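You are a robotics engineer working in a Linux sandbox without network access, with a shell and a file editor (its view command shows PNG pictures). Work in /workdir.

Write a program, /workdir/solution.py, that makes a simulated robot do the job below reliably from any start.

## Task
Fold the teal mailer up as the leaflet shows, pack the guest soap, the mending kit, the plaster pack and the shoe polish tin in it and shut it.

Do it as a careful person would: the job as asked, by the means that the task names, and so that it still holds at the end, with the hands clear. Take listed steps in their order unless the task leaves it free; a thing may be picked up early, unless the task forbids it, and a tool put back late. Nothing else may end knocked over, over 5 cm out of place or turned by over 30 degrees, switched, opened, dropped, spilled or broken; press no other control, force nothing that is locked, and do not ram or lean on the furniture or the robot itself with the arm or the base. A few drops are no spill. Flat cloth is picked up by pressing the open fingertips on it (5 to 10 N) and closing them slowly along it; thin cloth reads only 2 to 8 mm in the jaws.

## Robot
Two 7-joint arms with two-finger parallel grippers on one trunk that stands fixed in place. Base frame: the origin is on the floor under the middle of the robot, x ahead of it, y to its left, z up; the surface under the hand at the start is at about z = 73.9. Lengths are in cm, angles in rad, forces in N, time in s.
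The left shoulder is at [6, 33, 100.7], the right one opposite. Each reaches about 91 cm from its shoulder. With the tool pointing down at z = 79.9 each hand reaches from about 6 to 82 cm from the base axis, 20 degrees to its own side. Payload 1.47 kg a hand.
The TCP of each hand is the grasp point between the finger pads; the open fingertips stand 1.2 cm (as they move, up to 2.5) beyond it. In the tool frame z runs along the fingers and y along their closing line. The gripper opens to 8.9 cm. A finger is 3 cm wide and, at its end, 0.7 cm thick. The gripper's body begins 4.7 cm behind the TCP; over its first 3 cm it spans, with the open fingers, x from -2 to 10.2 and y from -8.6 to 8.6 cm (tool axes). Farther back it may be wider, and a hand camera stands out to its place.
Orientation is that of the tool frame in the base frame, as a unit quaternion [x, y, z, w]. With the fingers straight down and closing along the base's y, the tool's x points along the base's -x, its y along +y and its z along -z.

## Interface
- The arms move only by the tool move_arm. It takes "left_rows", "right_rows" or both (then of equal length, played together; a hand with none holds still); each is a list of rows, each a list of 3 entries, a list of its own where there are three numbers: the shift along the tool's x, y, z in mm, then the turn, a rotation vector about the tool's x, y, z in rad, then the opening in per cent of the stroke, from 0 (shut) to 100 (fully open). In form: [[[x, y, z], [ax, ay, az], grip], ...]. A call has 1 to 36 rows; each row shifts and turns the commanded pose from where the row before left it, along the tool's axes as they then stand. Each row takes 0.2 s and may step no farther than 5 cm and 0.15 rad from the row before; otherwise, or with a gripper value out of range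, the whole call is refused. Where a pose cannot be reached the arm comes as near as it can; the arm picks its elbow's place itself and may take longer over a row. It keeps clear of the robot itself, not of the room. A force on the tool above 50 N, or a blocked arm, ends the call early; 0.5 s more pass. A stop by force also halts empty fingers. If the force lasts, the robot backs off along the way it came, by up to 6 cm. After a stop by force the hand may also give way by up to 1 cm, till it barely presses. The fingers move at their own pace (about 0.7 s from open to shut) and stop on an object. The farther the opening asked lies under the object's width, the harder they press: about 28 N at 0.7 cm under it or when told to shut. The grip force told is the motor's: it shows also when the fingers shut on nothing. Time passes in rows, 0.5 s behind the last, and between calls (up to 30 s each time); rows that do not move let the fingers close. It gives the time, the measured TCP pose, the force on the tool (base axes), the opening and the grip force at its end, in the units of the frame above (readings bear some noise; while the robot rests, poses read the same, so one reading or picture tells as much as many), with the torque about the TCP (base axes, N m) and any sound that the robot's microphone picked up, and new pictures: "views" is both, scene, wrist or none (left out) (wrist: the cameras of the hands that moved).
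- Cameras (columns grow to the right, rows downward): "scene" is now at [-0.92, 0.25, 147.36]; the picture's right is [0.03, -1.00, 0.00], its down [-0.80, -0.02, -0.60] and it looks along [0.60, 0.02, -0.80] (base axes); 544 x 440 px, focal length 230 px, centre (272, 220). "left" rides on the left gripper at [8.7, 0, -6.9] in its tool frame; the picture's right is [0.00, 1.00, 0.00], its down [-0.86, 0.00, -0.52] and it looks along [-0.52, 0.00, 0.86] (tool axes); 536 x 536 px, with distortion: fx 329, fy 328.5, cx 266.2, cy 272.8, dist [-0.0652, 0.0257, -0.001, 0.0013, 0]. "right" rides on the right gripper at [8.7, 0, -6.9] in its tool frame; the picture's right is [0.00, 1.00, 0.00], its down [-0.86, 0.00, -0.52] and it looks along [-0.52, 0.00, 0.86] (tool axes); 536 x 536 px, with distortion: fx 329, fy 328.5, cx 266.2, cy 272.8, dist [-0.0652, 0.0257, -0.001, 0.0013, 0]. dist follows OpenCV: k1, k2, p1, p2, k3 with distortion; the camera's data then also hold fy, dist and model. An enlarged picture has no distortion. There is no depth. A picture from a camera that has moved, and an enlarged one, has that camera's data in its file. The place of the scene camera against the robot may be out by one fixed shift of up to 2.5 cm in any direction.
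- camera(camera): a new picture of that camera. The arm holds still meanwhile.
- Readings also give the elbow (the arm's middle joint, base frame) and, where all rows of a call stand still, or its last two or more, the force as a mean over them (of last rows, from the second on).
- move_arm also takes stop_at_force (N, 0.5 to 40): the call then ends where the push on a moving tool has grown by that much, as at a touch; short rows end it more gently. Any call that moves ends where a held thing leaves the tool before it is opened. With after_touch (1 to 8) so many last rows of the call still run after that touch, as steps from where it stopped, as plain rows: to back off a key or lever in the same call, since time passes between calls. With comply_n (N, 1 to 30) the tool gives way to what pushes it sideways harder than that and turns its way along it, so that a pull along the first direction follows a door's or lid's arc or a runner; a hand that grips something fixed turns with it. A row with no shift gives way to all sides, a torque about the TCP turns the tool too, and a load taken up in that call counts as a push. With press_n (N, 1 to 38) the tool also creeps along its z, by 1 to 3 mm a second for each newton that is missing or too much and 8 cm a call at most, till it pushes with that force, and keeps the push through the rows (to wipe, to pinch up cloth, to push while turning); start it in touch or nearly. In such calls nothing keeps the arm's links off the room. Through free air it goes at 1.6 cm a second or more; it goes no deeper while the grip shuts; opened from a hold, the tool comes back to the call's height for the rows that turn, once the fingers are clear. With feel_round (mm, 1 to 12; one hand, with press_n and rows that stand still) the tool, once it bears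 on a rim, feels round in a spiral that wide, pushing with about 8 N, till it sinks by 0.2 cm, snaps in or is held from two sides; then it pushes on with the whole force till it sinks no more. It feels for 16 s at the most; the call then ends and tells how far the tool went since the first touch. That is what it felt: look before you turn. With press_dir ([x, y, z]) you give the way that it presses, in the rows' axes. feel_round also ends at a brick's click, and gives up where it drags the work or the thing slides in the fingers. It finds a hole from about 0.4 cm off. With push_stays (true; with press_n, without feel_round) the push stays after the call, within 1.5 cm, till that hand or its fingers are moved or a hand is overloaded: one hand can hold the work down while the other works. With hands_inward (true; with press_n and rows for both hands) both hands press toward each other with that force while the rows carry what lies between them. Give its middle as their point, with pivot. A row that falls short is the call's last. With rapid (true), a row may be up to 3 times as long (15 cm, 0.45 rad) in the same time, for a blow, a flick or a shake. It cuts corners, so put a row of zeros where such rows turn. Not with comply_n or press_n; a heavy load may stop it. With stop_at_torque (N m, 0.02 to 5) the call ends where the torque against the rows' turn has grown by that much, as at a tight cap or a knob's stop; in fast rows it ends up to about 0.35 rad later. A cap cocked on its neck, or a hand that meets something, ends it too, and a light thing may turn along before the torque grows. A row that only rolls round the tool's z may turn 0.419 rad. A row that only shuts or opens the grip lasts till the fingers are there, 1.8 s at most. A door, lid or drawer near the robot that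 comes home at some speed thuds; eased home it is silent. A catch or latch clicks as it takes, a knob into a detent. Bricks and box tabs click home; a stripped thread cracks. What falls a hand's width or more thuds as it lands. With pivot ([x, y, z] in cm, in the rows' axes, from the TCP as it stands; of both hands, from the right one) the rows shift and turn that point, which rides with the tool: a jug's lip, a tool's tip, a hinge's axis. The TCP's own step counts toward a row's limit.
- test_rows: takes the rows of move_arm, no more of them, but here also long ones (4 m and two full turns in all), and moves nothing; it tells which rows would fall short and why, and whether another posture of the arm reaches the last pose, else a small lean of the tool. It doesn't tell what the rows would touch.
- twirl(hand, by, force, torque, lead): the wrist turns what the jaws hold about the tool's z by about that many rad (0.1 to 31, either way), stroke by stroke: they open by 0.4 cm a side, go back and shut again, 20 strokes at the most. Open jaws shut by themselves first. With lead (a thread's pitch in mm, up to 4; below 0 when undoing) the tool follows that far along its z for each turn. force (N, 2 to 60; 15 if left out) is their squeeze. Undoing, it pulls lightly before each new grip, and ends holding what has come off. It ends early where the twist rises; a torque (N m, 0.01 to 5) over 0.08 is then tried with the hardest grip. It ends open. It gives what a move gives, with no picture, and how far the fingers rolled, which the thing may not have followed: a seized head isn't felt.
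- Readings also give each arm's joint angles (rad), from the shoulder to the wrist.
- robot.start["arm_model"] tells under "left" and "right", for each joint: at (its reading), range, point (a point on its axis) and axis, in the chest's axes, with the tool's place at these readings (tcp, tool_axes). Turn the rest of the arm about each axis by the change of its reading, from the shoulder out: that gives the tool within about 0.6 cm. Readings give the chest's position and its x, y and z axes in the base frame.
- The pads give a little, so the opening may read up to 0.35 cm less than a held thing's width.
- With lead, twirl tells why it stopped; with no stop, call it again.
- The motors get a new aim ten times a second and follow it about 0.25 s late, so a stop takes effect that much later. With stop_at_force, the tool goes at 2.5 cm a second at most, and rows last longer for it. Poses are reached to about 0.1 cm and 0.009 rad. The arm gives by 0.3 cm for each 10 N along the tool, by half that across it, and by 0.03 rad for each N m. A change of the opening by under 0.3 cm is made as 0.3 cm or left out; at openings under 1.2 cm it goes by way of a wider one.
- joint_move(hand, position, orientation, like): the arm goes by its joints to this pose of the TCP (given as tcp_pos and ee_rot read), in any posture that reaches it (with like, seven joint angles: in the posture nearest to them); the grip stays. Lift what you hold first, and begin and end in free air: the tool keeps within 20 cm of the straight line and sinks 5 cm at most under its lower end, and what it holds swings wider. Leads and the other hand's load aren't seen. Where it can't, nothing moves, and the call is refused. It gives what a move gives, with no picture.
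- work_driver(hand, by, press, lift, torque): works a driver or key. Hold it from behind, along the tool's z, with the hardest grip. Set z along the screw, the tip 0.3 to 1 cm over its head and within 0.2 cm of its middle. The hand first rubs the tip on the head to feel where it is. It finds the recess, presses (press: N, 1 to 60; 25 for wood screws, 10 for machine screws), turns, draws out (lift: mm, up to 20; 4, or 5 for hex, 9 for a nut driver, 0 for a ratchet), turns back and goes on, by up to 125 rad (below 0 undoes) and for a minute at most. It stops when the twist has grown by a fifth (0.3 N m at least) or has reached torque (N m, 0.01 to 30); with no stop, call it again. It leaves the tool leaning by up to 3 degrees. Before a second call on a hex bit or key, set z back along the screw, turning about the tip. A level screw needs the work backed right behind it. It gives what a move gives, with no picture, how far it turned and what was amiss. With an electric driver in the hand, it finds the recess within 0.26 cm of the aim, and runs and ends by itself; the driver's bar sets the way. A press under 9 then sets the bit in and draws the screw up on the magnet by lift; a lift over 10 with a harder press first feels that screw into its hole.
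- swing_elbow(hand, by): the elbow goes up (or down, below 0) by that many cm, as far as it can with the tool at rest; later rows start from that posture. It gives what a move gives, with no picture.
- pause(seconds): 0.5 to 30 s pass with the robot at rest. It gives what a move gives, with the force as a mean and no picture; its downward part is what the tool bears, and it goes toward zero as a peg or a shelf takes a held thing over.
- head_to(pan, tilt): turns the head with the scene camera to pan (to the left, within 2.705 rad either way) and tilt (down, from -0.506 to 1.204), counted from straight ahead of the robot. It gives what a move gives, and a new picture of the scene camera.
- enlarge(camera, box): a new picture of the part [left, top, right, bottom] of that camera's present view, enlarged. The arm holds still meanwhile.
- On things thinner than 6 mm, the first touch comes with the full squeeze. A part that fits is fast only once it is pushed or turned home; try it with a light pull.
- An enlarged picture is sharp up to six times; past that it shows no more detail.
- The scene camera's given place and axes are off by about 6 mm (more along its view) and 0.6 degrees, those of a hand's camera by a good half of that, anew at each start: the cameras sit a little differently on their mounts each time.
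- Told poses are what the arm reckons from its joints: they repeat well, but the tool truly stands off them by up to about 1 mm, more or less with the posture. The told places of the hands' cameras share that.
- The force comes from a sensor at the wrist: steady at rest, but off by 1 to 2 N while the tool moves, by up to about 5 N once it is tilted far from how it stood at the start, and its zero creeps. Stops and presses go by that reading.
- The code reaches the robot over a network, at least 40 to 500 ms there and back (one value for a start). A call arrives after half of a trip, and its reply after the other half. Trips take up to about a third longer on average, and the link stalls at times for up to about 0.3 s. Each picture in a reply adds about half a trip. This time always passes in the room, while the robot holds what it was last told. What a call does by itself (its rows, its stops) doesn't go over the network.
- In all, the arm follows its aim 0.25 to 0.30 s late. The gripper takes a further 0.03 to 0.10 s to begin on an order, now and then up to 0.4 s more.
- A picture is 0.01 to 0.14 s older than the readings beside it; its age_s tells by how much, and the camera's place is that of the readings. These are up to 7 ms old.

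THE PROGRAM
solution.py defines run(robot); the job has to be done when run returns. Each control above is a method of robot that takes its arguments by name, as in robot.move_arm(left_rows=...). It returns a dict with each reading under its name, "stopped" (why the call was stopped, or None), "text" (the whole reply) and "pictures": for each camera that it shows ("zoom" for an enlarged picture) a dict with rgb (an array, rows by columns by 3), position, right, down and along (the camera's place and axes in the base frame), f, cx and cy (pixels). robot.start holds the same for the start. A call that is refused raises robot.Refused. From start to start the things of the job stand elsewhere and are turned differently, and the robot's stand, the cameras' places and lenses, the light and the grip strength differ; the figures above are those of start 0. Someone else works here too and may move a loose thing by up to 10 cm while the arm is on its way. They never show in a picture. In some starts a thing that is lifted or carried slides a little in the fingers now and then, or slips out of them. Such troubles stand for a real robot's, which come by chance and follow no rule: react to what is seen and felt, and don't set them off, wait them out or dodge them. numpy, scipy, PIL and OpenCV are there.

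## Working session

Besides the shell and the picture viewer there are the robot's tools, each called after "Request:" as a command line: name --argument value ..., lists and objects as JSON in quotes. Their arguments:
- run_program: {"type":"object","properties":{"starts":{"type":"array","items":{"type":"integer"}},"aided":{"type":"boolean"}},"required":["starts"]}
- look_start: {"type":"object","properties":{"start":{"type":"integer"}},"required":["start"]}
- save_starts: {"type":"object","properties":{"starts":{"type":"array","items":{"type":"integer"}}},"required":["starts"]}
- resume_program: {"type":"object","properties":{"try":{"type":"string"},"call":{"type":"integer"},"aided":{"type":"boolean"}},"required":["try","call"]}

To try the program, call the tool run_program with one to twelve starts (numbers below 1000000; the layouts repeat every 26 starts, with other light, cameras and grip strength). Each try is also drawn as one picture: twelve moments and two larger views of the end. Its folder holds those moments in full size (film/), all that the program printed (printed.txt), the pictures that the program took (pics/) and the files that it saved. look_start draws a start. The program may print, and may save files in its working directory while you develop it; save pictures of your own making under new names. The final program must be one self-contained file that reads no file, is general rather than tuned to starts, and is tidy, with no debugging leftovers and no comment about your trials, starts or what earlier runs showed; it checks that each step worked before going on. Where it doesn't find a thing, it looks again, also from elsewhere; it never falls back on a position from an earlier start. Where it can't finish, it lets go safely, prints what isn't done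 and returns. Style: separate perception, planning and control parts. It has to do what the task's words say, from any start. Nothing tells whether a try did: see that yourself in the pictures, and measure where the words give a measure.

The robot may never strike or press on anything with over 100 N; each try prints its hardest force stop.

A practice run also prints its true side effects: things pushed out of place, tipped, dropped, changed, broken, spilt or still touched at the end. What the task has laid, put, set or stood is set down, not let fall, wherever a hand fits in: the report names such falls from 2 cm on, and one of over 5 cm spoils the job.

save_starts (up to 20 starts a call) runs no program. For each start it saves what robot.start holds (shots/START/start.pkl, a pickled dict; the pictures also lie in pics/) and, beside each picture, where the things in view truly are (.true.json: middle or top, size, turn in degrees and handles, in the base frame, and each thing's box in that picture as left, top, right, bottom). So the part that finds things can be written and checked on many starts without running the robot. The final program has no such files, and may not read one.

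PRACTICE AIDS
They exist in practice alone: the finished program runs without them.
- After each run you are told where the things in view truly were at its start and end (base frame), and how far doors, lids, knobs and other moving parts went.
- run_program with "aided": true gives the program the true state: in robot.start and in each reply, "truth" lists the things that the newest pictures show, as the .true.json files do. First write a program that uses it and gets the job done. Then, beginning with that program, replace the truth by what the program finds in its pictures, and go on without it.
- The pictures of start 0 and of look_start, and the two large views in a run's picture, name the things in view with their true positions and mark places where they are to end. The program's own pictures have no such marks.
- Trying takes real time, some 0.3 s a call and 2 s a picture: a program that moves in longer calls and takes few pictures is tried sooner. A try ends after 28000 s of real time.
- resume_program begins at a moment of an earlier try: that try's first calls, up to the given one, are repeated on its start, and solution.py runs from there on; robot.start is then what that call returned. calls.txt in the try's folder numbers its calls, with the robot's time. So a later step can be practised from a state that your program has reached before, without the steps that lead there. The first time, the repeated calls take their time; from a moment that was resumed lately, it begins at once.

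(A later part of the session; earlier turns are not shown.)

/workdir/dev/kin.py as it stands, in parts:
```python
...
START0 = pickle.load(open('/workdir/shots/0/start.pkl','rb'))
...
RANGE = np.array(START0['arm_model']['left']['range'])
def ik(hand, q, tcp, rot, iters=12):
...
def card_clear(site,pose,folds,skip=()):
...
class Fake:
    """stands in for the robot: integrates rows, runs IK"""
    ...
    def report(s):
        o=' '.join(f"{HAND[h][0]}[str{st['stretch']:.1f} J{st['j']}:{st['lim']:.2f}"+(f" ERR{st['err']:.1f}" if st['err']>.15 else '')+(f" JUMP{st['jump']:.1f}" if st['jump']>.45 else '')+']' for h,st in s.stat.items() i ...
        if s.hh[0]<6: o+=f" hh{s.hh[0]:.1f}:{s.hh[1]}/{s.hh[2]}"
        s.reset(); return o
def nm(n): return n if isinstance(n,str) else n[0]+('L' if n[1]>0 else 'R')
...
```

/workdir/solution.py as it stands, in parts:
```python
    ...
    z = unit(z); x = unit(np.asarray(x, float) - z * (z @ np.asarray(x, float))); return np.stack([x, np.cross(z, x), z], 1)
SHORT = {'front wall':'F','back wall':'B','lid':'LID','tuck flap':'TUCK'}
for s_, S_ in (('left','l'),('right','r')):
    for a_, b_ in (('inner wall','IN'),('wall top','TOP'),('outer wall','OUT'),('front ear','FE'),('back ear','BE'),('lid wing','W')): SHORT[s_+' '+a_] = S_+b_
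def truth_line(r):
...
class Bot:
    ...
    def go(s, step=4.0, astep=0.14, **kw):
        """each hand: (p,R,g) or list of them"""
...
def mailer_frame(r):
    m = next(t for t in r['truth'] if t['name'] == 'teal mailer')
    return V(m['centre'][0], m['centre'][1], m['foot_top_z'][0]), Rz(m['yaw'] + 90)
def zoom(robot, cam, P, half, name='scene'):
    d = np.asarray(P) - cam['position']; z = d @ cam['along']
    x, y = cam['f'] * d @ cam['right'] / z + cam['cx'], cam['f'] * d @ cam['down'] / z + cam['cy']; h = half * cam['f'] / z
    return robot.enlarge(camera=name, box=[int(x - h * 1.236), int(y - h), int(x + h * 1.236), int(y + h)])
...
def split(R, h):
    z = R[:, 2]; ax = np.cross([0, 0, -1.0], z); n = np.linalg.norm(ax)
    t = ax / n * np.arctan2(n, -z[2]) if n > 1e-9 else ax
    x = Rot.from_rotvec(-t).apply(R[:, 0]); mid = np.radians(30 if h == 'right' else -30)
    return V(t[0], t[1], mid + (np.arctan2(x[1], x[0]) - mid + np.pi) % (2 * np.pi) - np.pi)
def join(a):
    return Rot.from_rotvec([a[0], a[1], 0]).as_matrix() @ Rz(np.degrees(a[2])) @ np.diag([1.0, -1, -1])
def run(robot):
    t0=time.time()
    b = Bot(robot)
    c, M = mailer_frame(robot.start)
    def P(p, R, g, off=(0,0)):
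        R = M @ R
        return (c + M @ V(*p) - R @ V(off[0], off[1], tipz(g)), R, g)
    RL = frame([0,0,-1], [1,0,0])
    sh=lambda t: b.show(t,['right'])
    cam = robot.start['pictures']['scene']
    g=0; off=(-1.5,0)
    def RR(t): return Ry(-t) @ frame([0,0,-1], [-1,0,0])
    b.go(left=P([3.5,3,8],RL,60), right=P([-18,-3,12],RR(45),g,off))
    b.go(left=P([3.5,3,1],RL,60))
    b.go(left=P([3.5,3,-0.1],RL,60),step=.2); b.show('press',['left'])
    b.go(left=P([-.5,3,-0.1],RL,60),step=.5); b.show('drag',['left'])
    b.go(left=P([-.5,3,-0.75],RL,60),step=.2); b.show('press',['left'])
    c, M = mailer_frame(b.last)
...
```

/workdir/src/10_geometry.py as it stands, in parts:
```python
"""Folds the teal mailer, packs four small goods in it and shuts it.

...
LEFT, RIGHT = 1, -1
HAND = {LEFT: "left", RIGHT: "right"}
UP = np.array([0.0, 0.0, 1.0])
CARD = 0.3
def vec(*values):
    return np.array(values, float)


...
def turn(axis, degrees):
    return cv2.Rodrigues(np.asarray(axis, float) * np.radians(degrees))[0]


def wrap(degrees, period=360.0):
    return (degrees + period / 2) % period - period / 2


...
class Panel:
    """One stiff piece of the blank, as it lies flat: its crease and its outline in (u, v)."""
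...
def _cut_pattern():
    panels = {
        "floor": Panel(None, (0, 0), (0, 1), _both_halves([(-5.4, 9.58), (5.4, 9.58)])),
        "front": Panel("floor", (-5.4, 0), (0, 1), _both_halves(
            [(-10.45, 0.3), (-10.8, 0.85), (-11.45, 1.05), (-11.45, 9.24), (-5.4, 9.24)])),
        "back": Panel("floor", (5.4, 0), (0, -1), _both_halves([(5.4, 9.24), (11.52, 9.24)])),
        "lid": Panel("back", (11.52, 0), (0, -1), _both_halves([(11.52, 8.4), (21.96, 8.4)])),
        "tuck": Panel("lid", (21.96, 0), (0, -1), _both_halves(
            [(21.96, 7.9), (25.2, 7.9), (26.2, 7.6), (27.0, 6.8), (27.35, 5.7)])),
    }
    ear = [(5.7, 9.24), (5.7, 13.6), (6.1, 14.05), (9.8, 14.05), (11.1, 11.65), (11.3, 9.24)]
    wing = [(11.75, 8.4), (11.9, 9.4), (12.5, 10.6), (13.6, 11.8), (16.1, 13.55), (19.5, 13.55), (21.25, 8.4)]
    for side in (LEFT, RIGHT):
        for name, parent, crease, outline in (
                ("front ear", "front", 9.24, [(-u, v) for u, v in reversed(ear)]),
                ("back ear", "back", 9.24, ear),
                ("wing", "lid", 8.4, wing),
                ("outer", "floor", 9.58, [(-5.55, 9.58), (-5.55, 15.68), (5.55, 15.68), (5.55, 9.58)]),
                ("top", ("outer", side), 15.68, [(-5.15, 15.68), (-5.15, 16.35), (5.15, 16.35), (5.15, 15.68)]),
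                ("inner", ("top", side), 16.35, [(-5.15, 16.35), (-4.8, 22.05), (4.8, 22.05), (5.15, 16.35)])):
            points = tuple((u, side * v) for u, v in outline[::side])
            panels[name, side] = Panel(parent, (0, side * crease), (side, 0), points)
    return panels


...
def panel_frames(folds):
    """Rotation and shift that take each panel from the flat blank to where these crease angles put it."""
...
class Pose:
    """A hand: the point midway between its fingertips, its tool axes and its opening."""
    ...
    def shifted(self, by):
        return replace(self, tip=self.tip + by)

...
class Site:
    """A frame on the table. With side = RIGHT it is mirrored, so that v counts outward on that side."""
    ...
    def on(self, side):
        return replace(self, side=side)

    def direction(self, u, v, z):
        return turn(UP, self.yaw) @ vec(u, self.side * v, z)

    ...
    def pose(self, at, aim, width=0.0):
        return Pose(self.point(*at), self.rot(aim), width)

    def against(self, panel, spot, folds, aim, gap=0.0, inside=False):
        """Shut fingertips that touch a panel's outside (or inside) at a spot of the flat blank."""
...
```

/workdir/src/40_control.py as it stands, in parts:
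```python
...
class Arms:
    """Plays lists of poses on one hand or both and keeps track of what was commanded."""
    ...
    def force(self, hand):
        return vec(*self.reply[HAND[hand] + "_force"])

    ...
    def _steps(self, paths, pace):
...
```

View /tmp/m.png

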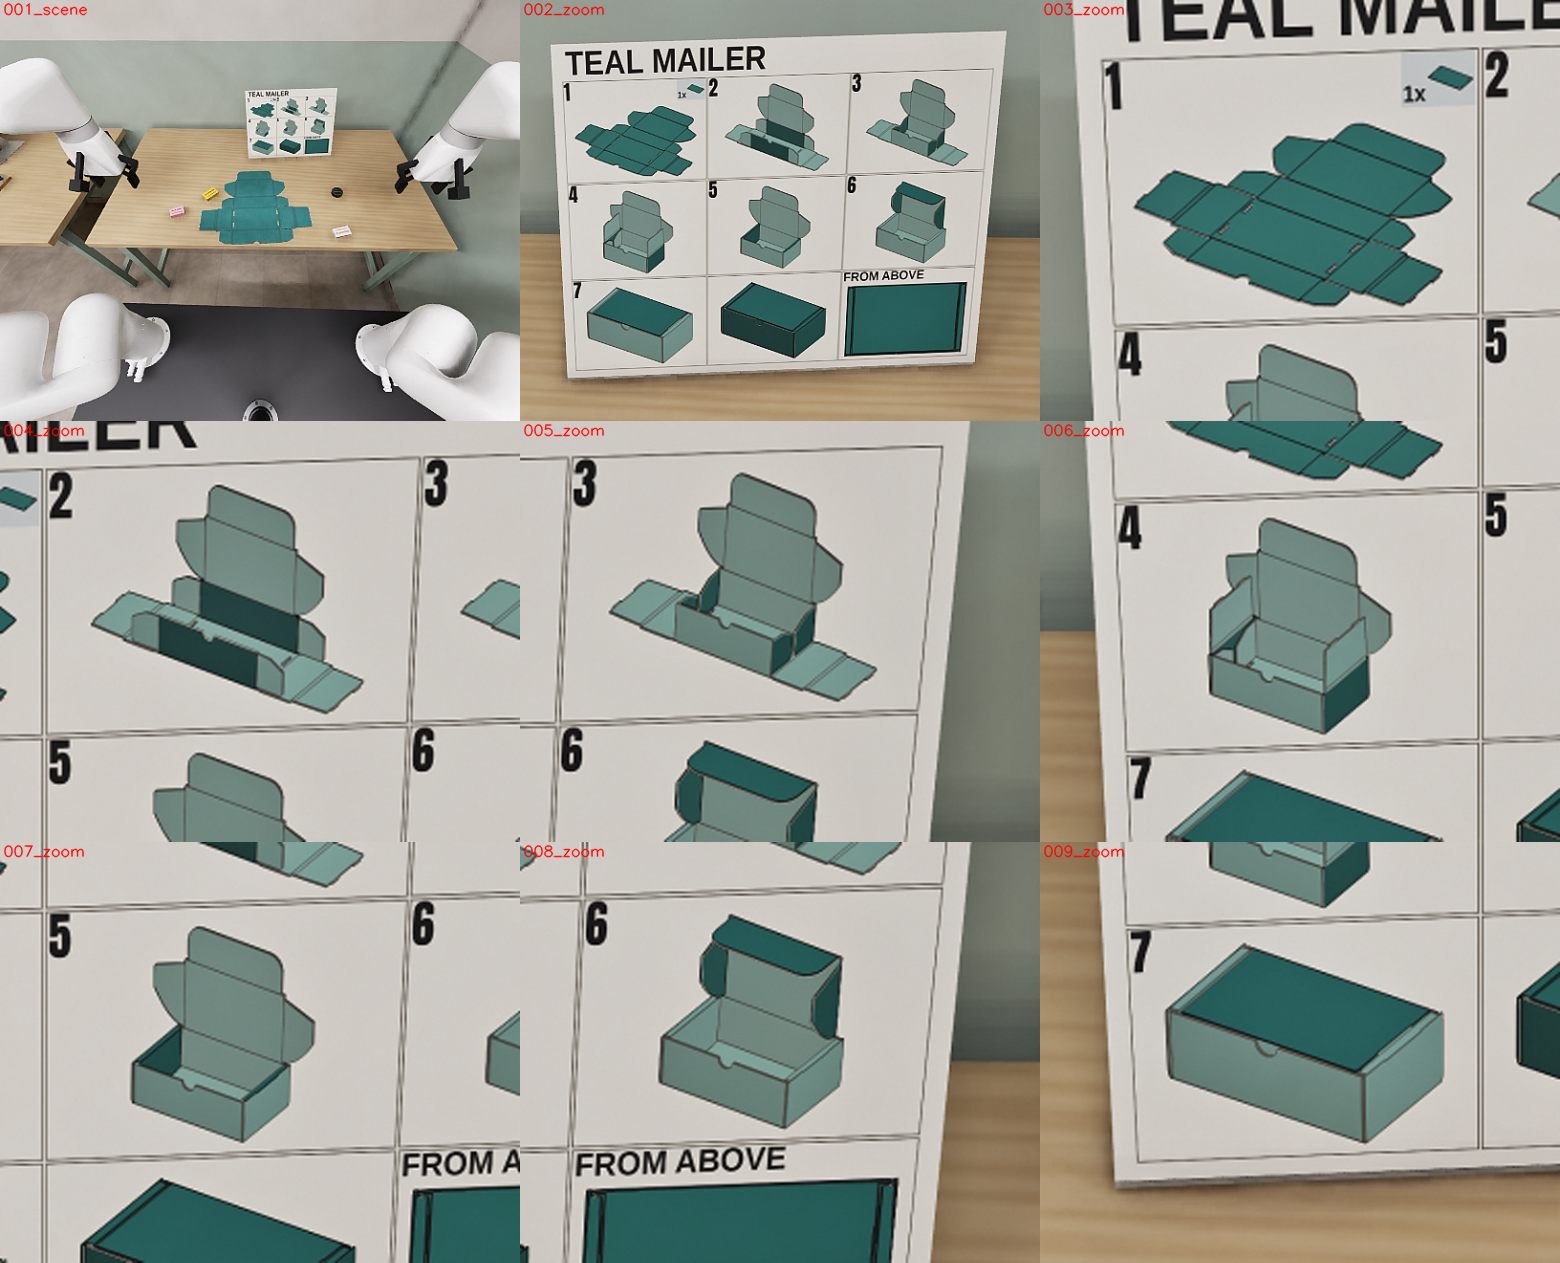

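View /workdir/runs/014_start0/film.png

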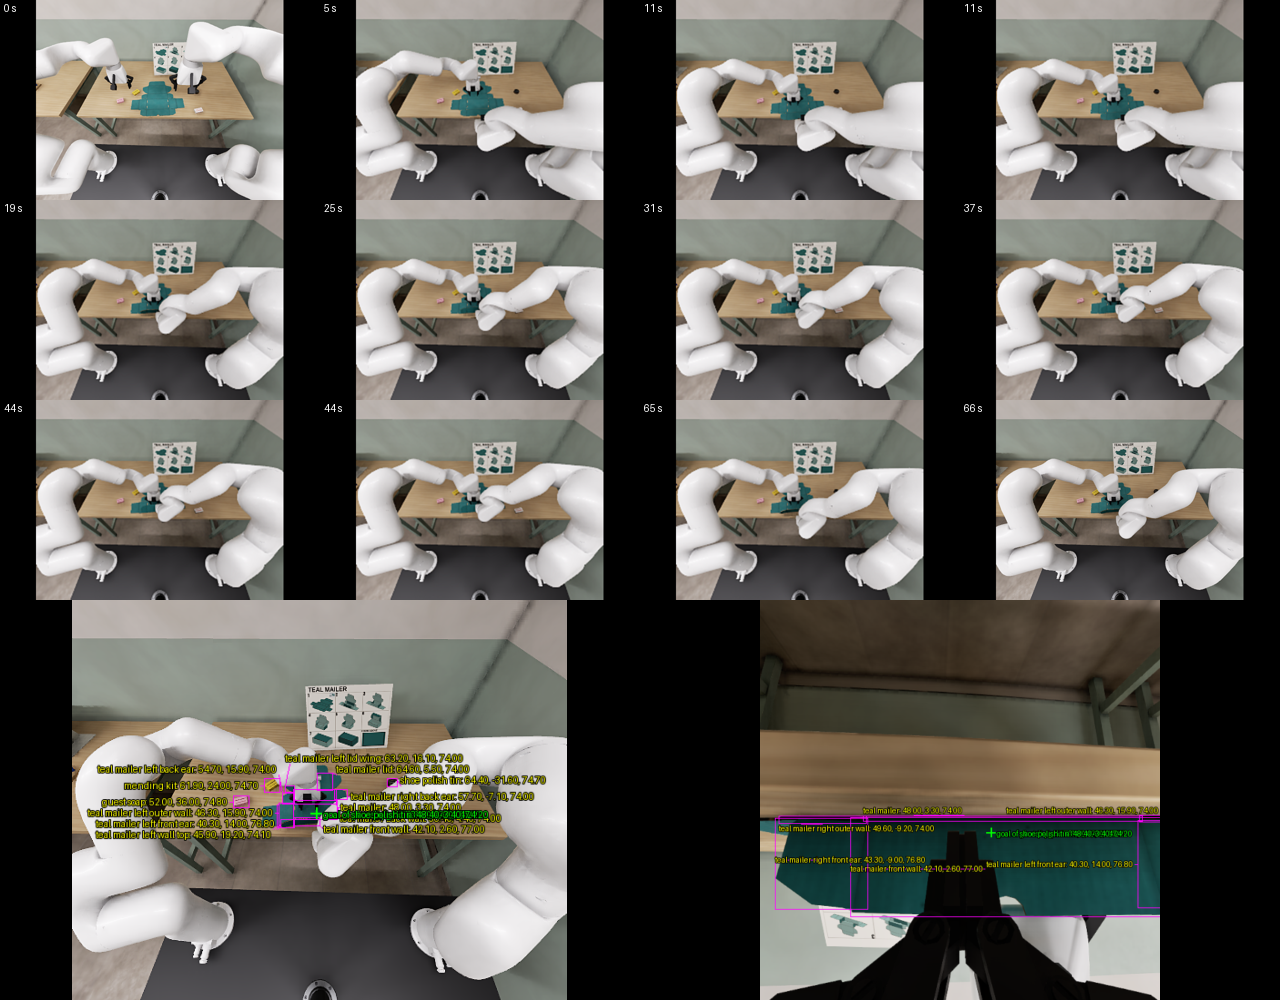

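```bash
cd /workdir && python3 - <<'E'
s=open('src/10_geometry.py').read()
s=s.replace('''"floor": Panel(None, (0, 0), (0, 1),''','''"floor": Panel(None, (-5.4, 0), (0, -1),''')
s+='''
    def pinching(self, panel, spot, folds, bearing, camera=1, width=0.0, back=0.0):
        """Jaws astride a panel with their tips at a spot of the flat blank, or `back` cm short of it.

        The wrist lies in the panel's plane, at a bearing from u toward v as the blank lies flat; the camera is
        a quarter turn further on (1) or back (-1).
        """
        rot, shift = panel_frames(folds)[panel]
        yaw = turn(UP, self.yaw)
        point = self.origin + yaw @ (rot @ vec(spot[0], self.side * spot[1], CARD / 2) + shift)
        wrist, lens = (yaw @ rot @ turn(UP, self.side * angle)[:, 0] for angle in (bearing, bearing + 90 * camera))
        return Pose(point + wrist * back, np.column_stack([lens, np.cross(lens, wrist), -wrist]), width)
'''
open('src/10_geometry.py','w').write(s)
E
cat > dev/devlib.py <<'E'


# ---------------- dev only ----------------
import time as _time, os as _os, pickle as _pickle
np.set_printoptions(precision=1, suppress=True, linewidth=200)
OFFLINE = False
_NAMES = {'front wall': 'front', 'back wall': 'back', 'lid': 'lid', 'tuck flap': 'tuck'}
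_SHORT = {'front': 'F', 'back': 'B', 'lid': 'LID', 'tuck': 'TUCK', 'floor': 'FL'}
for _s, _n in ((LEFT, 'left'), (RIGHT, 'right')):
    for _a, _b, _c in (('inner wall', 'inner', 'IN'), ('wall top', 'top', 'TOP'), ('outer wall', 'outer', 'OUT'), ('front ear', 'front ear', 'FE'), ('back ear', 'back ear', 'BE'), ('lid wing', 'wing', 'W')):
        _NAMES[_n + ' ' + _a] = (_b, _s); _SHORT[_b, _s] = _n[0] + _c
def truth_folds(r):
    return {_NAMES[t['name'][12:]]: t['now'] for t in r.get('truth') or [] if 'now' in t and t['name'][12:] in _NAMES}
def fold_str(f):
    return ' '.join(sorted(f"{_SHORT[k]}={v:.0f}" for k, v in f.items() if abs(v) >= 1.5))
def truth_thing(r, name):
    return next((t for t in r.get('truth') or [] if t['name'] == name), None)
def truth_line(r):
    m = truth_thing(r, 'teal mailer')
    return (f"M{m['centre']}y{m['yaw'] + 90:.0f}t{m['tilt']} ".replace(', ', ',') if m else '') + fold_str(truth_folds(r))
def truth_site(r, z=None):
    m = truth_thing(r, 'teal mailer')
    return Site(vec(m['centre'][0], m['centre'][1], m['foot_top_z'][0] if z is None else z), wrap(m['yaw'] + 90))
def extra_text(r):
    return [l[:110] for l in r['text'].split('\n') if not l.startswith(('time_s', 'left_', 'right_', 'chest', 'head', 'stops so far'))]
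class DevArms(Arms):
    def together(self, paths, pace=FAST, tag=None, **options):
        try:
            return super().together(paths, pace=pace, **options)
        finally:
            if tag or self.reply['stopped'] or extra_text(self.reply): self.show(tag or '-')
    def show(self, tag):
        r = self.reply
        print(f"{tag} t{r['time_s']:.0f}", *[f"{HAND[h][0]}F{self.force(h).round().astype(int)}w{r[HAND[h] + '_gripper_width']:.2f}".replace(' ', ',').replace(',,', ',').replace('[,', '[') for h in HAND], truth_line(r), *extra_text(r))
    def site(self, z=None):
        return truth_site(self.reply, z)
    def snap(self, P, half=20):
        cam = self.robot.start['pictures'].get('scene') if self.robot.start.get('pictures') else None
        if cam is None:
            cam = self.__dict__.setdefault('cam', None) or self.robot.camera(camera='scene')['pictures']['scene']; self.cam = cam
        d = np.asarray(P) - cam['position']; z = d @ cam['along']
        x, y = cam['f'] * d @ cam['right'] / z + cam['cx'], cam['f'] * d @ cam['down'] / z + cam['cy']; h = half * cam['f'] / z
        return self.robot.enlarge(camera='scene', box=[int(x - h * 1.236), int(y - h), int(x + h * 1.236), int(y + h)])
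    def assume(self, site=None, **k): pass
    def folds(self, f): pass
E
cat > dev/off.py <<'E'
"""offline run: python3 dev/off.py script.py X [Y yaw]"""
import sys, glob
for f in sorted(glob.glob('/workdir/src/[1-4]*.py')) + ['/workdir/dev/devlib.py', '/workdir/dev/kin.py']: exec(open(f).read())
OFFLINE = True
ARGS = [float(a) for a in sys.argv[2:]] + [0, 0]
_rec = {}
def _wrap(name):
    old = getattr(Site, name)
    def new(self, panel, spot, folds, *a, **k):
        p = old(self, panel, spot, folds, *a, **k); _rec[id(p)] = (p, dict(folds), panel, self, name); return p
    setattr(Site, name, new)
_wrap('against'); _wrap('pinching')
class DevArms(Arms):
    def __init__(s, robot):
        super().__init__(robot); s._site = Site(vec(ARGS[0], ARGS[1], 74), ARGS[2]); s.f = {}; s.touch = {h: None for h in HAND}
    def site(s, z=None): return s._site
    def snap(s, *a, **k): pass
    def show(s, tag): pass
    def assume(s, site): s._site = site.on(LEFT)
    def folds(s, f): s.f = dict(f)
    def together(s, paths, pace=FAST, tag=None, **o):
        worst = {}
        for i in range(max(map(len, paths.values()))):
            goal = {h: [p[min(i, len(p) - 1)]] for h, p in paths.items()}; f0, s0 = dict(s.f), s._site; was = dict(s.touch)
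            for h, (p,) in goal.items():
                if id(p) in _rec: _, s.f, pan, st, kind = _rec[id(p)]; s.touch[h] = (pan, kind); s._site = st.on(LEFT)
                else: s.touch[h] = None
            steps = s._steps(goal, 1.5)
            for k, step in enumerate(steps):
                a = (k + 1) / len(steps); f = {n: f0.get(n, 0) * (1 - a) + s.f.get(n, 0) * a for n in {*f0, *s.f}}
                st = Site(s0.origin * (1 - a) + s._site.origin * a, s0.yaw * (1 - a) + s._site.yaw * a)
                for h in HAND:
                    p = step.get(h, s.pose[h]); ts = [t for t in (s.touch[h], was[h]) if t]
                    for d, part, n in card_clear(st, p, f):
                        if d > 0.8: break
                        if any(n == t[0] and (part == 'tip' or t[1] == 'pinching' and part == 'finger') for t in ts): continue
                        key = HAND[h][0] + '.' + part + '/' + nm(n)
                        if d < worst.get(key, (9,))[0]: worst[key] = (d, i)
            Arms.together(s, goal, pace=max(pace, 2))
        print(f"{tag or '-':8s}", s.robot.report(), ' '.join(f"{k}:{d:.1f}@{i}" for k, (d, i) in sorted(worst.items(), key=lambda x: x[1])[:6]))
        return 'stop_at_force' in o
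exec(open(sys.argv[1]).read())
run(Fake())
E
cat > dev/build.sh <<'E'
#!/bin/bash
# dev/build.sh [script]  -> solution.py (final build when no script is given)
cd /workdir
if [ -z "$1" ]; then cat src/*.py > solution.py; else cat src/*.py dev/devlib.py "$@" > solution.py; fi
python3 -m py_compile solution.py && wc -l solution.py
E
chmod +x dev/build.sh; mkdir -p ex
cat > ex/e1.py <<'E'
def park(site, h): return site.on(h).pose((-6, 24, 22), (0, 10, -60))
def front_wall(A, site):
    L, R = site.on(LEFT), site.on(RIGHT)
    hold = L.against('floor', (3.2, 2), {}, (5, 35, 0), gap=-0.9, inside=True)
    aim = (-40, 20, 0)
    def push(a, **k): return R.against('front', (-10.2, 2.8), {'front': a}, aim if a < 100 else (-40 + (a - 100) * .3, 20, 0), **k)
    under = push(-14)
    A.together({LEFT: [hold.shifted(UP * 6)] * 2 + [hold.shifted(UP * 1.5)], RIGHT: [under.shifted(R.direction(-5, 0, 8)), under.shifted(R.direction(-3.5, 0, 0))]})
    A.go(LEFT, hold, pace=SLOW, tag='hold')
    A.go(RIGHT, under, *[push(a) for a in range(0, 131, 10)], pace=STEADY, tag='f130')
    A.go(RIGHT, push(145), pace=STEADY, tag='f145')
    A.go(LEFT, hold.shifted(L.direction(1, 1, 2)), hold.shifted(L.direction(1, 10, 12)), tag='off')
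    for a in (155, 165, 175): A.go(RIGHT, push(a), pace=SLOW, tag=f'f{a}')
    A.go(RIGHT, *[push(a) for a in range(160, 69, -15)], pace=STEADY, tag='rel')
    A.folds({'front': 86})
    A.go(RIGHT, A.pose[RIGHT].shifted(R.direction(-2, 3, 6)), R.pose((5, 26, 18), (0, 45, -20)))
def back_wall(A, site, work):
    L, R = site.on(LEFT), site.on(RIGHT)
    def grip(s, f, **k): return s.on(LEFT).pinching('front', (-9.0, 5.5), f, 145, 1, **k)
    f = {'front': 85}
    A.go(LEFT, grip(site, f, width=4, back=8), grip(site, f, width=4), grip(site, f), tag='pinchF')
    f = {'front': 85, 'floor': 25}
    A.go(LEFT, grip(work, f), pace=STEADY, tag='tilt')
    def wing(f, **k): return work.on(RIGHT).pinching(('wing', RIGHT), (17.8, 10.6), f, 90, -1, **k)
    g = {**f, ('wing', RIGHT): 10, 'floor': 22}
    A.go(RIGHT, wing(g, width=6, back=7), wing(g, width=6), tag='atwing')
    A.snap(work.origin + vec(5, 0, 6), 22)
    A.go(RIGHT, wing({**g, 'floor': 25}), tag='pinchW')
    def state(a): return {'front': np.interp(a, (0, 60, 115), (85, 85, 76)), 'floor': np.interp(a, (0, 50, 115), (25, 3, 0)), 'back': a, ('wing', RIGHT): np.interp(a, (0, 50, 140), (10, 10, -10))}
    for angles in ((10, 20, 30, 40, 50), range(55, 116, 10)):
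        A.together({LEFT: [grip(work, state(a)) for a in angles], RIGHT: [wing(state(a)) for a in angles]}, pace=2, tag=f'b{angles[-1]}')
    A.go(LEFT, grip(work, state(115), width=2.5), grip(work, state(115), width=2.5, back=5), work.pose((-6, 20, 14), (0, 30, -30)), tag='Loff')
    A.go(RIGHT, *[wing(state(a)) for a in (125, 135, 142)], pace=2, tag='b142')
    def lidat(a): return {'front': 83, 'back': a, 'lid': min(0, (148 - a) * 1.6)}
    def press(a, **k): return work.against('back', (10.4, 1), lidat(a), (0, 25, 0), **k)
    A.go(LEFT, press(140, gap=1).shifted(UP * 9), press(140, gap=1), press(142), tag='Lon')
    A.snap(work.origin + vec(0, 0, 6), 22)
    A.go(RIGHT, wing(state(142), width=5), wing(state(142), width=5, back=7), tag='Roff')
    for a in (155, 165, 175): A.go(LEFT, press(a), pace=SLOW, tag=f'b{a}')
    A.go(LEFT, press(150), press(135), pace=STEADY, tag='b135')
    A.go(LEFT, work.pose((7, 8, 7), (10, 40, 0)), work.pose((9, 22, 9), (10, 40, 0)), pace=2, tag='rel')
    A.folds({'front': 85, 'back': 85})
    A.together({h: [park(work, h)] for h in HAND}, tag='end')
def run(robot):
    A = DevArms(robot); site = A.site()
    A.together({h: [park(site, h)] for h in HAND})
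    if not OFFLINE:
        p = site.pose((3.5, 0, -0.1), (0, 0, 0), 6)
        A.go(LEFT, p.shifted(UP * 5), p.shifted(UP)); A.go(LEFT, p, p.shifted(site.direction(-4.5, 0, 0)), pace=SLOW)
        A.go(LEFT, A.pose[LEFT].shifted(UP * 4), tag='dragged'); site = A.site()
    front_wall(A, site)
    site = A.site()
    back_wall(A, site, Site(vec(max(site.origin[0], 44), 0, site.origin[2]), 0))
    A.snap(site.origin + vec(0, 0, 6), 22)
E
for x in 39 54; do echo X=$x; python3 dev/off.py ex/e1.py $x; done
```

```text
X=39
-        l[str40.7 J4:0.54] r[str43.1 J4:0.54] 
-        l[str37.3 J4:0.52] r[str26.8 J4:0.01 JUMP0.6] r.tip/table:-3.7@1 r.finger/table:-2.6@1 r.link/table:-0.8@1 r.body/table:-0.7@1 l.tip/floor:0.6@2 r.tip/front:0.8@1
hold     l[str37.6 J4:0.84] r.tip/table:-3.7@0 r.finger/table:-2.6@0 r.link/table:-0.8@0 r.body/table:-0.7@0 l.tip/table:-0.6@0 l.finger/floor:0.0@0
f130     r[str21.7 J4:0.21] r.tip/table:-3.7@0 r.finger/table:-2.6@0 r.link/table:-0.8@0 r.body/table:-0.7@0 l.tip/table:-0.6@0 r.finger/front:-0.1@1
f145     r[str22.9 J4:0.32] hh5.6:finger/tip l.tip/table:-0.6@0 l.finger/floor:0.0@0 l.finger/table:0.3@0 l.tip/back:0.5@0 l.finger/back:0.6@0 l.body/front:0.6@0
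off      l[str37.6 J4:0.73] l.tip/back:0.2@0 l.tip/table:0.4@0
f155     r[str23.9 J3:0.35] 
f165     r[str25.2 J3:0.28] 
f175     r[str27.0 J3:0.16] r.tip/floor:0.3@0 r.tip/table:0.6@0
rel      r[str24.7 J4:0.21] r.finger/front:0.6@6
-        r[str47.5 J7:0.07 JUMP0.6] 
pinchF   l[str33.5 J4:0.24] l.link/front:0.0@2 l.finger/front earL:0.1@2 l.link/front earL:0.1@2
tilt     l[str27.1 J7:0.00 JUMP0.9] l.link/front:0.0@0 l.finger/front earL:0.1@0 l.link/front earL:0.1@0
atwing   r[str58.1 J2:0.00 ERR5.1] l.link/front:-0.1@0 l.link/front earL:-0.0@0 l.finger/front earL:0.1@0
pinchW   r[str56.8 J2:0.00 ERR4.5] l.link/front:0.0@0 l.finger/front earL:0.1@0 l.link/front earL:0.1@0
b50      l[str29.4 J7:0.08] r[str54.9 J2:0.00 ERR10.1] l.link/front:0.0@1 l.finger/front earL:0.1@3 l.link/front earL:0.1@4
b115     l[str29.4 J7:0.31] r[str43.8 J2:0.00 ERR15.7 JUMP1.4] l.link/front:0.0@6 l.finger/front earL:0.1@6 l.link/front earL:0.1@6
Loff     l[str28.6 J7:0.31] 
b142     r[str36.2 J7:0.03] 
Lon      l[str40.7 J4:0.52] l.tip/lid:0.0@2
Roff     r[str34.5 J7:0.01] r.tip/front earR:-0.0@0 l.tip/lid:0.0@0 r.finger/front earR:0.3@0
b155     l[str38.7 J4:0.89] l.tip/lid:-0.0@0
b165     l[str38.4 J4:0.88] l.tip/lid:-0.1@0
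b175     l[str38.3 J4:0.87] l.tip/lid:-0.1@0 l.tip/floor:0.6@0 l.finger/lid:0.6@0
b135     l[str39.7 J4:0.88] l.tip/lid:-0.1@0
rel      l[str45.6 J4:0.95] 
end      l[str44.7 J4:0.67] r[str33.6 J7:0.07] 
X=54
-        l[str41.4 J7:0.67] r[str43.6 J7:0.70] 
-        l[str49.7 J4:0.98] r[str38.3 J4:0.28 JUMP0.8] r.tip/table:-3.7@1 r.finger/table:-2.6@1 r.link/table:-0.8@1 r.body/table:-0.7@1 l.tip/floor:0.6@2 r.tip/front:0.8@1
hold     l[str49.8 J4:1.36] r.tip/table:-3.7@0 r.finger/table:-2.6@0 r.link/table:-0.8@0 r.body/table:-0.7@0 l.tip/table:-0.6@0 l.finger/floor:0.0@0
f130     r[str33.0 J4:0.49] r.tip/table:-3.7@0 r.finger/table:-2.6@0 r.link/table:-0.8@0 r.body/table:-0.7@0 l.tip/table:-0.6@0 r.finger/front:-0.1@1
f145     r[str34.8 J4:0.74] hh5.6:finger/tip l.tip/table:-0.6@0 l.finger/floor:0.0@0 l.finger/table:0.3@0 l.tip/back:0.5@0 l.finger/back:0.6@0 l.body/front:0.6@0
off      l[str50.2 J4:1.31] l.tip/back:0.2@0 l.tip/table:0.4@0
f155     r[str36.1 J4:0.79] 
f165     r[str37.2 J4:0.83] 
f175     r[str38.3 J4:0.87] r.tip/floor:0.3@0 r.tip/table:0.6@0
rel      r[str36.6 J4:0.50] r.finger/front:0.6@6
-        r[str62.1 J6:0.15 JUMP1.0] 
pinchF   l[str47.6 J4:0.76] l.link/front:0.0@2 l.finger/front earL:0.1@2 l.link/front earL:0.1@2
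tilt     l[str36.3 J7:0.01 JUMP0.9] l.link/front:0.0@0 l.finger/front earL:0.1@0 l.link/front earL:0.1@0
atwing   r[str64.8 J6:0.03 ERR12.4] l.link/front:-0.1@0 l.link/front earL:-0.0@0 l.finger/front earL:0.1@0
pinchW   r[str64.8 J6:0.28 ERR10.7] l.link/front:0.0@0 l.finger/front earL:0.1@0 l.link/front earL:0.1@0
b50      l[str37.4 J7:0.13] r[str64.8 J6:0.15 ERR10.3 JUMP0.5] l.link/front:0.0@1 l.finger/front earL:0.1@3 l.link/front earL:0.1@4
b115     l[str37.5 J7:0.46] r[str64.9 J6:0.15 ERR12.4 JUMP1.0] l.link/front:0.0@6 l.finger/front earL:0.1@6 l.link/front earL:0.1@6
Loff     l[str37.0 J7:0.46] 
b142     r[str58.7 J6:0.44] 
Lon      l[str49.5 J4:0.88] l.tip/lid:0.0@2
Roff     r[str56.9 J6:0.29] r.tip/front earR:-0.0@0 l.tip/lid:0.0@0 r.finger/front earR:0.3@0
b155     l[str47.0 J4:1.23] l.tip/lid:-0.0@0
b165     l[str46.5 J4:1.21] l.tip/lid:-0.1@0
b175     l[str46.3 J4:1.20] l.tip/lid:-0.1@0 l.tip/floor:0.6@0 l.finger/lid:0.6@0
b135     l[str48.1 J4:1.22] l.tip/lid:-0.1@0
rel      l[str54.9 J4:1.32] 
end      l[str54.0 J4:0.98] r[str56.1 J5:0.14] 
```

```bash
cd /workdir && cat > /tmp/k1.py <<'E'
for f in ('src/10_geometry.py','src/40_control.py','dev/kin.py'): exec(open('/workdir/'+f).read())
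m=START0['arm_model']['right']; print(RANGE.T); print(np.array(m['point'])); print(np.array(m['axis'])); print(m['at'],m['tcp'])
rng=np.random.default_rng(0)
for X in (44,54):
  site=Site(vec(X,0,74),0).on(RIGHT)
  for a,fl,w in ((0,25,10),(90,0,0),(140,0,-10)):
    p=site.pinching(('wing',RIGHT),(17.8,10.6),{'floor':fl,'back':a,('wing',RIGHT):w},90,-1); out=[]
    for t in range(40):
        q0=np.array(m['at'])+rng.normal(0,1.0,7); q0=np.clip(q0,RANGE[:,0],RANGE[:,1])
        q,e,P=ik(RIGHT,q0,p.tcp,p.rot,60)
        if e<.1: out.append((P[3][2],q,P[4]))
    out.sort(key=lambda x:-x[0]); print(X,a,p.tcp,len(out))
    for o in out[:3]: print('   ',round(o[0]),o[1],o[2])
E
python3 /tmp/k1.py
```

```text
[[-3.05 -2.02 -3.05 -0.05 -3.05 -1.66 -3.05]
 [ 3.05  2.06  3.05  3.16  3.05  3.11  3.05]]
[[  6.   -33.     0.  ]
 [  6.   -33.     0.  ]
 [ -0.02 -41.08  27.51]
 [  3.96 -38.12  29.25]
 [ 31.5  -16.49  31.82]
 [ 31.5  -16.49  31.82]
 [ 37.38 -11.68  22.11]]
[[ 0.    0.    1.  ]
 [-0.8   0.6   0.  ]
 [-0.21 -0.28  0.94]
 [-0.62  0.78  0.09]
 [ 0.76  0.63 -0.15]
 [-0.63  0.77 -0.  ]
 [-0.   -0.   -1.  ]]
[0.93096, -0.35099, -0.27419, 2.05862, -0.0946, 1.42314, -2.45498] [37.37, -11.69, 7.14]
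44 0 [ 59.29 -12.96  84.68] 21
    120 [-0.09  0.7   0.03  1.89  1.48  1.41 -1.45] [ 53.47 -35.95  94.9 ]
    120 [ 2.95 -0.7  -2.99  1.89  1.43  1.35 -1.44] [ 53.44 -35.95  94.88]
    119 [-0.48  0.77  0.5   1.9   1.27  1.17 -1.4 ] [ 53.21 -35.95  94.73]
44 90 [ 49.4  -13.03  86.55] 28
    122 [ 0.11  0.6  -0.24  2.16  1.54  1.73 -2.76] [ 46.56 -37.7   93.6 ]
    122 [ 2.77 -0.6  -2.86  2.17  1.38  1.48 -2.73] [ 46.4  -37.7   93.53]
    122 [-0.39  0.6   0.29  2.17  1.37  1.47 -2.73] [ 46.39 -37.7   93.52]
44 140 [ 40.42 -12.96  82.74] 29
    109 [-0.6   1.12  0.48  2.   -2.17 -1.11 -0.57] [ 45.49 -37.97  78.81]
    107 [ 1.11  1.29 -1.26  2.4   1.99  2.56  2.63] [ 40.43 -36.61  93.08]
    107 [ 1.76 -1.28 -1.98  2.49  0.29  0.66 -3.05] [ 36.96 -37.37  90.39]
54 0 [ 69.29 -12.96  84.68] 21
    113 [-0.06  0.96  0.01  1.42  1.47  1.44 -1.24] [ 62.24 -36.01  93.93]
    113 [-0.08  0.96  0.04  1.42  1.45  1.42 -1.24] [ 62.22 -36.01  93.93]
    113 [-0.03  0.96 -0.03  1.42  1.5   1.46 -1.24] [ 62.24 -36.01  93.95]
54 90 [ 59.4  -13.03  86.55] 23
    117 [-0.23  0.8   0.17  1.78  1.41  1.53 -2.56] [ 55.25 -37.7   92.92]
    117 [-0.26  0.8   0.2   1.78  1.39  1.51 -2.56] [ 55.23 -37.7   92.9 ]
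    117 [ 2.86 -0.8  -2.91  1.78  1.38  1.5  -2.56] [ 55.22 -37.7   92.89]
54 140 [ 50.42 -12.96  82.74] 31
    119 [ 0.4   0.76 -0.55  2.02  1.55  1.84  2.68] [ 50.1  -36.67  92.95]
    107 [-1.11  1.26  1.13  2.12  0.41  0.81 -3.05] [ 46.96 -37.37  90.39]
    107 [-1.11  1.26  1.13  2.12  0.41  0.81 -3.05] [ 46.96 -37.37  90.39]<string>:30: RuntimeWarning: divide by zero encountered in scalar divide
```

```bash
cd /workdir && cat > ex/k.py <<'E'
def run(robot):
    A = DevArms(robot); site = Site(vec(50,0,74),0); log=[]
    old=robot.move_arm
    class W:
        start=robot.start
        def move_arm(s,**k):
            r=old(**k); log.append((k,{a:b for a,b in r.items() if a not in('pictures','truth')})); return r
    A.robot=W()
    A.together({h: [site.on(h).pose((0,16,25),(0,0,-90))] for h in HAND})
    for at,aim in [((0,14,12),a) for a in [(0,0,0),(-20,0,0),(-40,0,0),(-60,0,0),(-40,20,0),(-40,40,0),(-20,40,0),(0,40,0),(0,70,0),(0,88,0),(0,88,-50),(0,88,-90),(0,88,-115),(0,88,-140),(0,60,-90),(0,35,-90),(-15,35,-90),(-30,35,-90),(-45,35,-90),(-45,10,-90),(-45,0,-90),(-20,0,-90),(0,0,-90),(0,0,0),(20,20,0),(35,20,0),(0,0,0),(0,0,90),(-30,0,90),(-30,25,90),(0,25,90),(0,0,0)]]+[((-14,14,6),a) for a in [(0,0,0),(-20,10,0),(-40,20,0),(-40,45,0),(0,45,0),(0,0,0)]]:
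        try: A.together({h: [site.on(h).pose(at,aim)] for h in HAND})
        except Setback as e: pass
    _pickle.dump((dict((a,b) for a,b in robot.start.items() if a not in('pictures','truth')),log),open('klog.pkl','wb'))
E
dev/build.sh ex/k.py
```

```text
321 solution.py
```

Request:
run_program --starts '[0]' --aided true

```text
start 0: the program ran to its end; ended at 74 s after 39 calls; force stops 0; side effects: none; picture: runs/015_start0/film.png
truly, at the start (base frame, cm): teal mailer middle [50.1, 3.7, 74.0], turned -86.0 degrees; guest soap middle [52.0, 36.0, 74.8], turned 112.0 degrees; teal mailer inside top [50.5, 3.7, 74.2], turned -86.0 degrees; mending kit middle [61.9, 24.0, 74.7], turned 136.0 degrees; plaster pack middle [44.0, -29.6, 74.7], turned -74.0 degrees; shoe polish tin middle [64.4, -31.6, 74.7], turned -98.0 degrees; teal mailer left inner wall middle [48.8, 23.0, 74.0], turned to 0.0 degrees (shut 90.0, open 0.0); teal mailer left wall top middle [49.0, 19.7, 74.0], turned to 0.0 degrees (shut 90.0, open 0.0); teal mailer left outer wall middle [49.2, 16.3, 74.0], turned to -0.0 degrees (shut 90.0, open 0.0); teal mailer left front ear middle [41.0, 14.7, 74.0], turned to -0.0 degrees (shut 90.0, open 0.0); teal mailer left back ear middle [57.6, 15.9, 74.0], turned to 0.0 degrees (shut 90.0, open 0.0); teal mailer left lid wing middle [66.1, 15.5, 74.0], turned to 0.0 degrees (shut 90.0, open 0.0); teal mailer front wall middle [41.7, 3.1, 74.0], turned to 0.0 degrees (shut 90.0, open 0.0); teal mailer right front ear middle [42.7, -8.5, 74.0], turned to -0.0 degrees (shut 90.0, open 0.0); teal mailer back wall middle [58.6, 4.3, 74.0], turned to -0.0 degrees (shut 90.0, open 0.0); teal mailer right wall top middle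 [51.3, -12.3, 74.0], turned to 0.0 degrees (shut 90.0, open 0.0)
truly, at the end (base frame, cm): teal mailer middle [50.1, 3.7, 74.0], turned -86.0 degrees; guest soap middle [52.0, 36.0, 74.8], turned 112.0 degrees; teal mailer inside top [50.5, 3.7, 74.2], turned -86.0 degrees; mending kit middle [61.9, 24.0, 74.7], turned 136.0 degrees; shoe polish tin middle [64.4, -31.6, 74.7], turned -98.0 degrees; teal mailer left front ear middle [41.0, 14.7, 74.0], turned to -0.0 degrees (shut 90.0, open 0.0); teal mailer right front ear middle [42.7, -8.5, 74.0], turned to -0.0 degrees (shut 90.0, open 0.0); teal mailer front wall middle [41.7, 3.1, 74.0], turned to 0.0 degrees (shut 90.0, open 0.0); teal mailer left outer wall middle [49.2, 16.3, 74.0], turned to -0.0 degrees (shut 90.0, open 0.0); teal mailer left wall top middle [49.0, 19.7, 74.0], turned to 0.0 degrees (shut 90.0, open 0.0); teal mailer right wall top middle [51.3, -12.3, 74.0], turned to 0.0 degrees (shut 90.0, open 0.0); teal mailer left inner wall middle [48.8, 23.0, 74.0], turned to 0.0 degrees (shut 90.0, open 0.0); teal mailer right inner wall middle [51.5, -15.6, 74.0], turned to 0.0 degrees (shut 90.0, open 0.0); teal mailer right outer wall middle [51.0, -8.9, 74.0], turned to -0.0 degrees (shut 90.0, open 0.0); teal mailer left back ear middle [57.6, 15.9, 74.0], turned to 0.0 degrees (shut 90.0, open 0.0); teal mailer right back ear middle [59.2, -7.3, 74.0], turned to 0.0 degrees (shut 90.0, open 0.0)
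truly, parts that move: teal mailer left inner wall turns from 90 (shut) to 0 (open) degrees: 0 at the start, 0 to 0 on the way, 0 at the end; teal mailer left wall top turns from 90 (shut) to 0 (open) degrees: 0 at the start, 0 to 0 on the way, 0 at the end; teal mailer left outer wall turns from 90 (shut) to 0 (open) degrees: -0 at the start, -0 to -0 on the way, -0 at the end; teal mailer left front ear turns from 90 (shut) to 0 (open) degrees: -0 at the start, -0 to -0 on the way, -0 at the end; teal mailer left back ear turns from 90 (shut) to 0 (open) degrees: 0 at the start, 0 to 0 on the way, 0 at the end; teal mailer left lid wing turns from 90 (shut) to 0 (open) degrees: 0 at the start, 0 to 0 on the way, 0 at the end; teal mailer front wall turns from 90 (shut) to 0 (open) degrees: 0 at the start, 0 to 0 on the way, 0 at the end; teal mailer right front ear turns from 90 (shut) to 0 (open) degrees: -0 at the start, -0 to -0 on the way, -0 at the end
.491] right joints allow a turn about the tool's z of: [2.967, -4.014]
- t49 lF[1,0,0]w0.00 rF[1,0,-1]w0.00 M[50.1,3.7,74.0]y4t0  left joints allow a turn about the tool's z of: [2.967, -3.491] right joints allow a turn about the tool's z of: [2.793, -4.014]
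- t51 lF[0,0,0]w0.00 rF[0,0,0]w0.00 M[50.1,3.7,74.0]y4t0  left joints allow a turn about the tool's z of: [3.316, -3.491] right joints allow a turn about the tool's z of: [2.443, -4.189]
- t54 lF[0,0,0]w0.00 rF[1,0,0]w0.00 M[50.1,3.7,74.0]y4t0  left joints allow a turn about the tool's z of: [4.887, -1.92] right joints allow a turn about the tool's z of: [0.873, -5.76]
- t56 lF[0,0,0]w0.00 rF[0,0,1]w0.00 M[50.1,3.7,74.0]y4t0  left joints allow a turn about the tool's z of: [5.585, -1.92] right joints allow a turn about the tool's z of: [1.745, -5.76]
- t58 lF[0,1,0]w0.00 rF[0,0,1]w0.00 M[50.1,3.7,74.0]y4t0  left joints allow a turn about the tool's z of: [4.014, -2.443] right joints allow a turn about the tool's z of: [2.443, -3.491]
- t60 lF[0,1,0]w0.00 rF[1,0,0]w0.00 M[50.1,3.7,74.0]y4t0  left joints allow a turn about the tool's z of: [4.189, -2.094] right joints allow a turn about the tool's z of: [1.571, -5.585]
- t63 lF[0,1,0]w0.00 rF[0,0,0]w0.00 M[50.1,3.7,74.0]y4t0  left joints allow a turn about the tool's z of: [3.316, -3.491] right joints allow a turn about the tool's z of: [2.443, -4.189]
- t65 lF[0,0,0]w0.00 rF[0,1,0]w0.00 M[50.1,3.7,74.0]y4t0  left joints allow a turn about the tool's z of: [3.316, -2.269] right joints allow a turn about the tool's z of: [3.316, -3.491]
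- t66 lF[0,1,0]w0.00 rF[0,0,1]w0.00 M[50.1,3.7,74.0]y4t0  left joints allow a turn about the tool's z of: [2.618, -3.316] right joints allow a turn about the tool's z of: [3.316, -2.967]
- t68 lF[0,0,0]w0.00 rF[0,0,1]w0.00 M[50.1,3.7,74.0]y4t0  left joints allow a turn about the tool's z of: [1.222, -5.236] right joints allow a turn about the tool's z of: [5.236, -2.094]
- t70 lF[0,1,0]w0.00 rF[-1,0,1]w0.00 M[50.1,3.7,74.0]y4t0  left joints allow a turn about the tool's z of: [1.745, -5.061] right joints allow a turn about the tool's z of: [5.061, -0.698]
- t72 lF[0,1,0]w0.00 rF[0,0,1]w0.00 M[50.1,3.7,74.0]y4t0  left joints allow a turn about the tool's z of: [2.094, -4.014] right joints allow a turn about the tool's z of: [4.014, -2.094]
- t74 lF[0,0,0]w0.00 rF[0,0,0]w0.00 M[50.1,3.7,74.0]y4t0  left joints allow a turn about the tool's z of: [3.491, -1.047] right joints allow a turn about the tool's z of: [0.873, -3.316]
```

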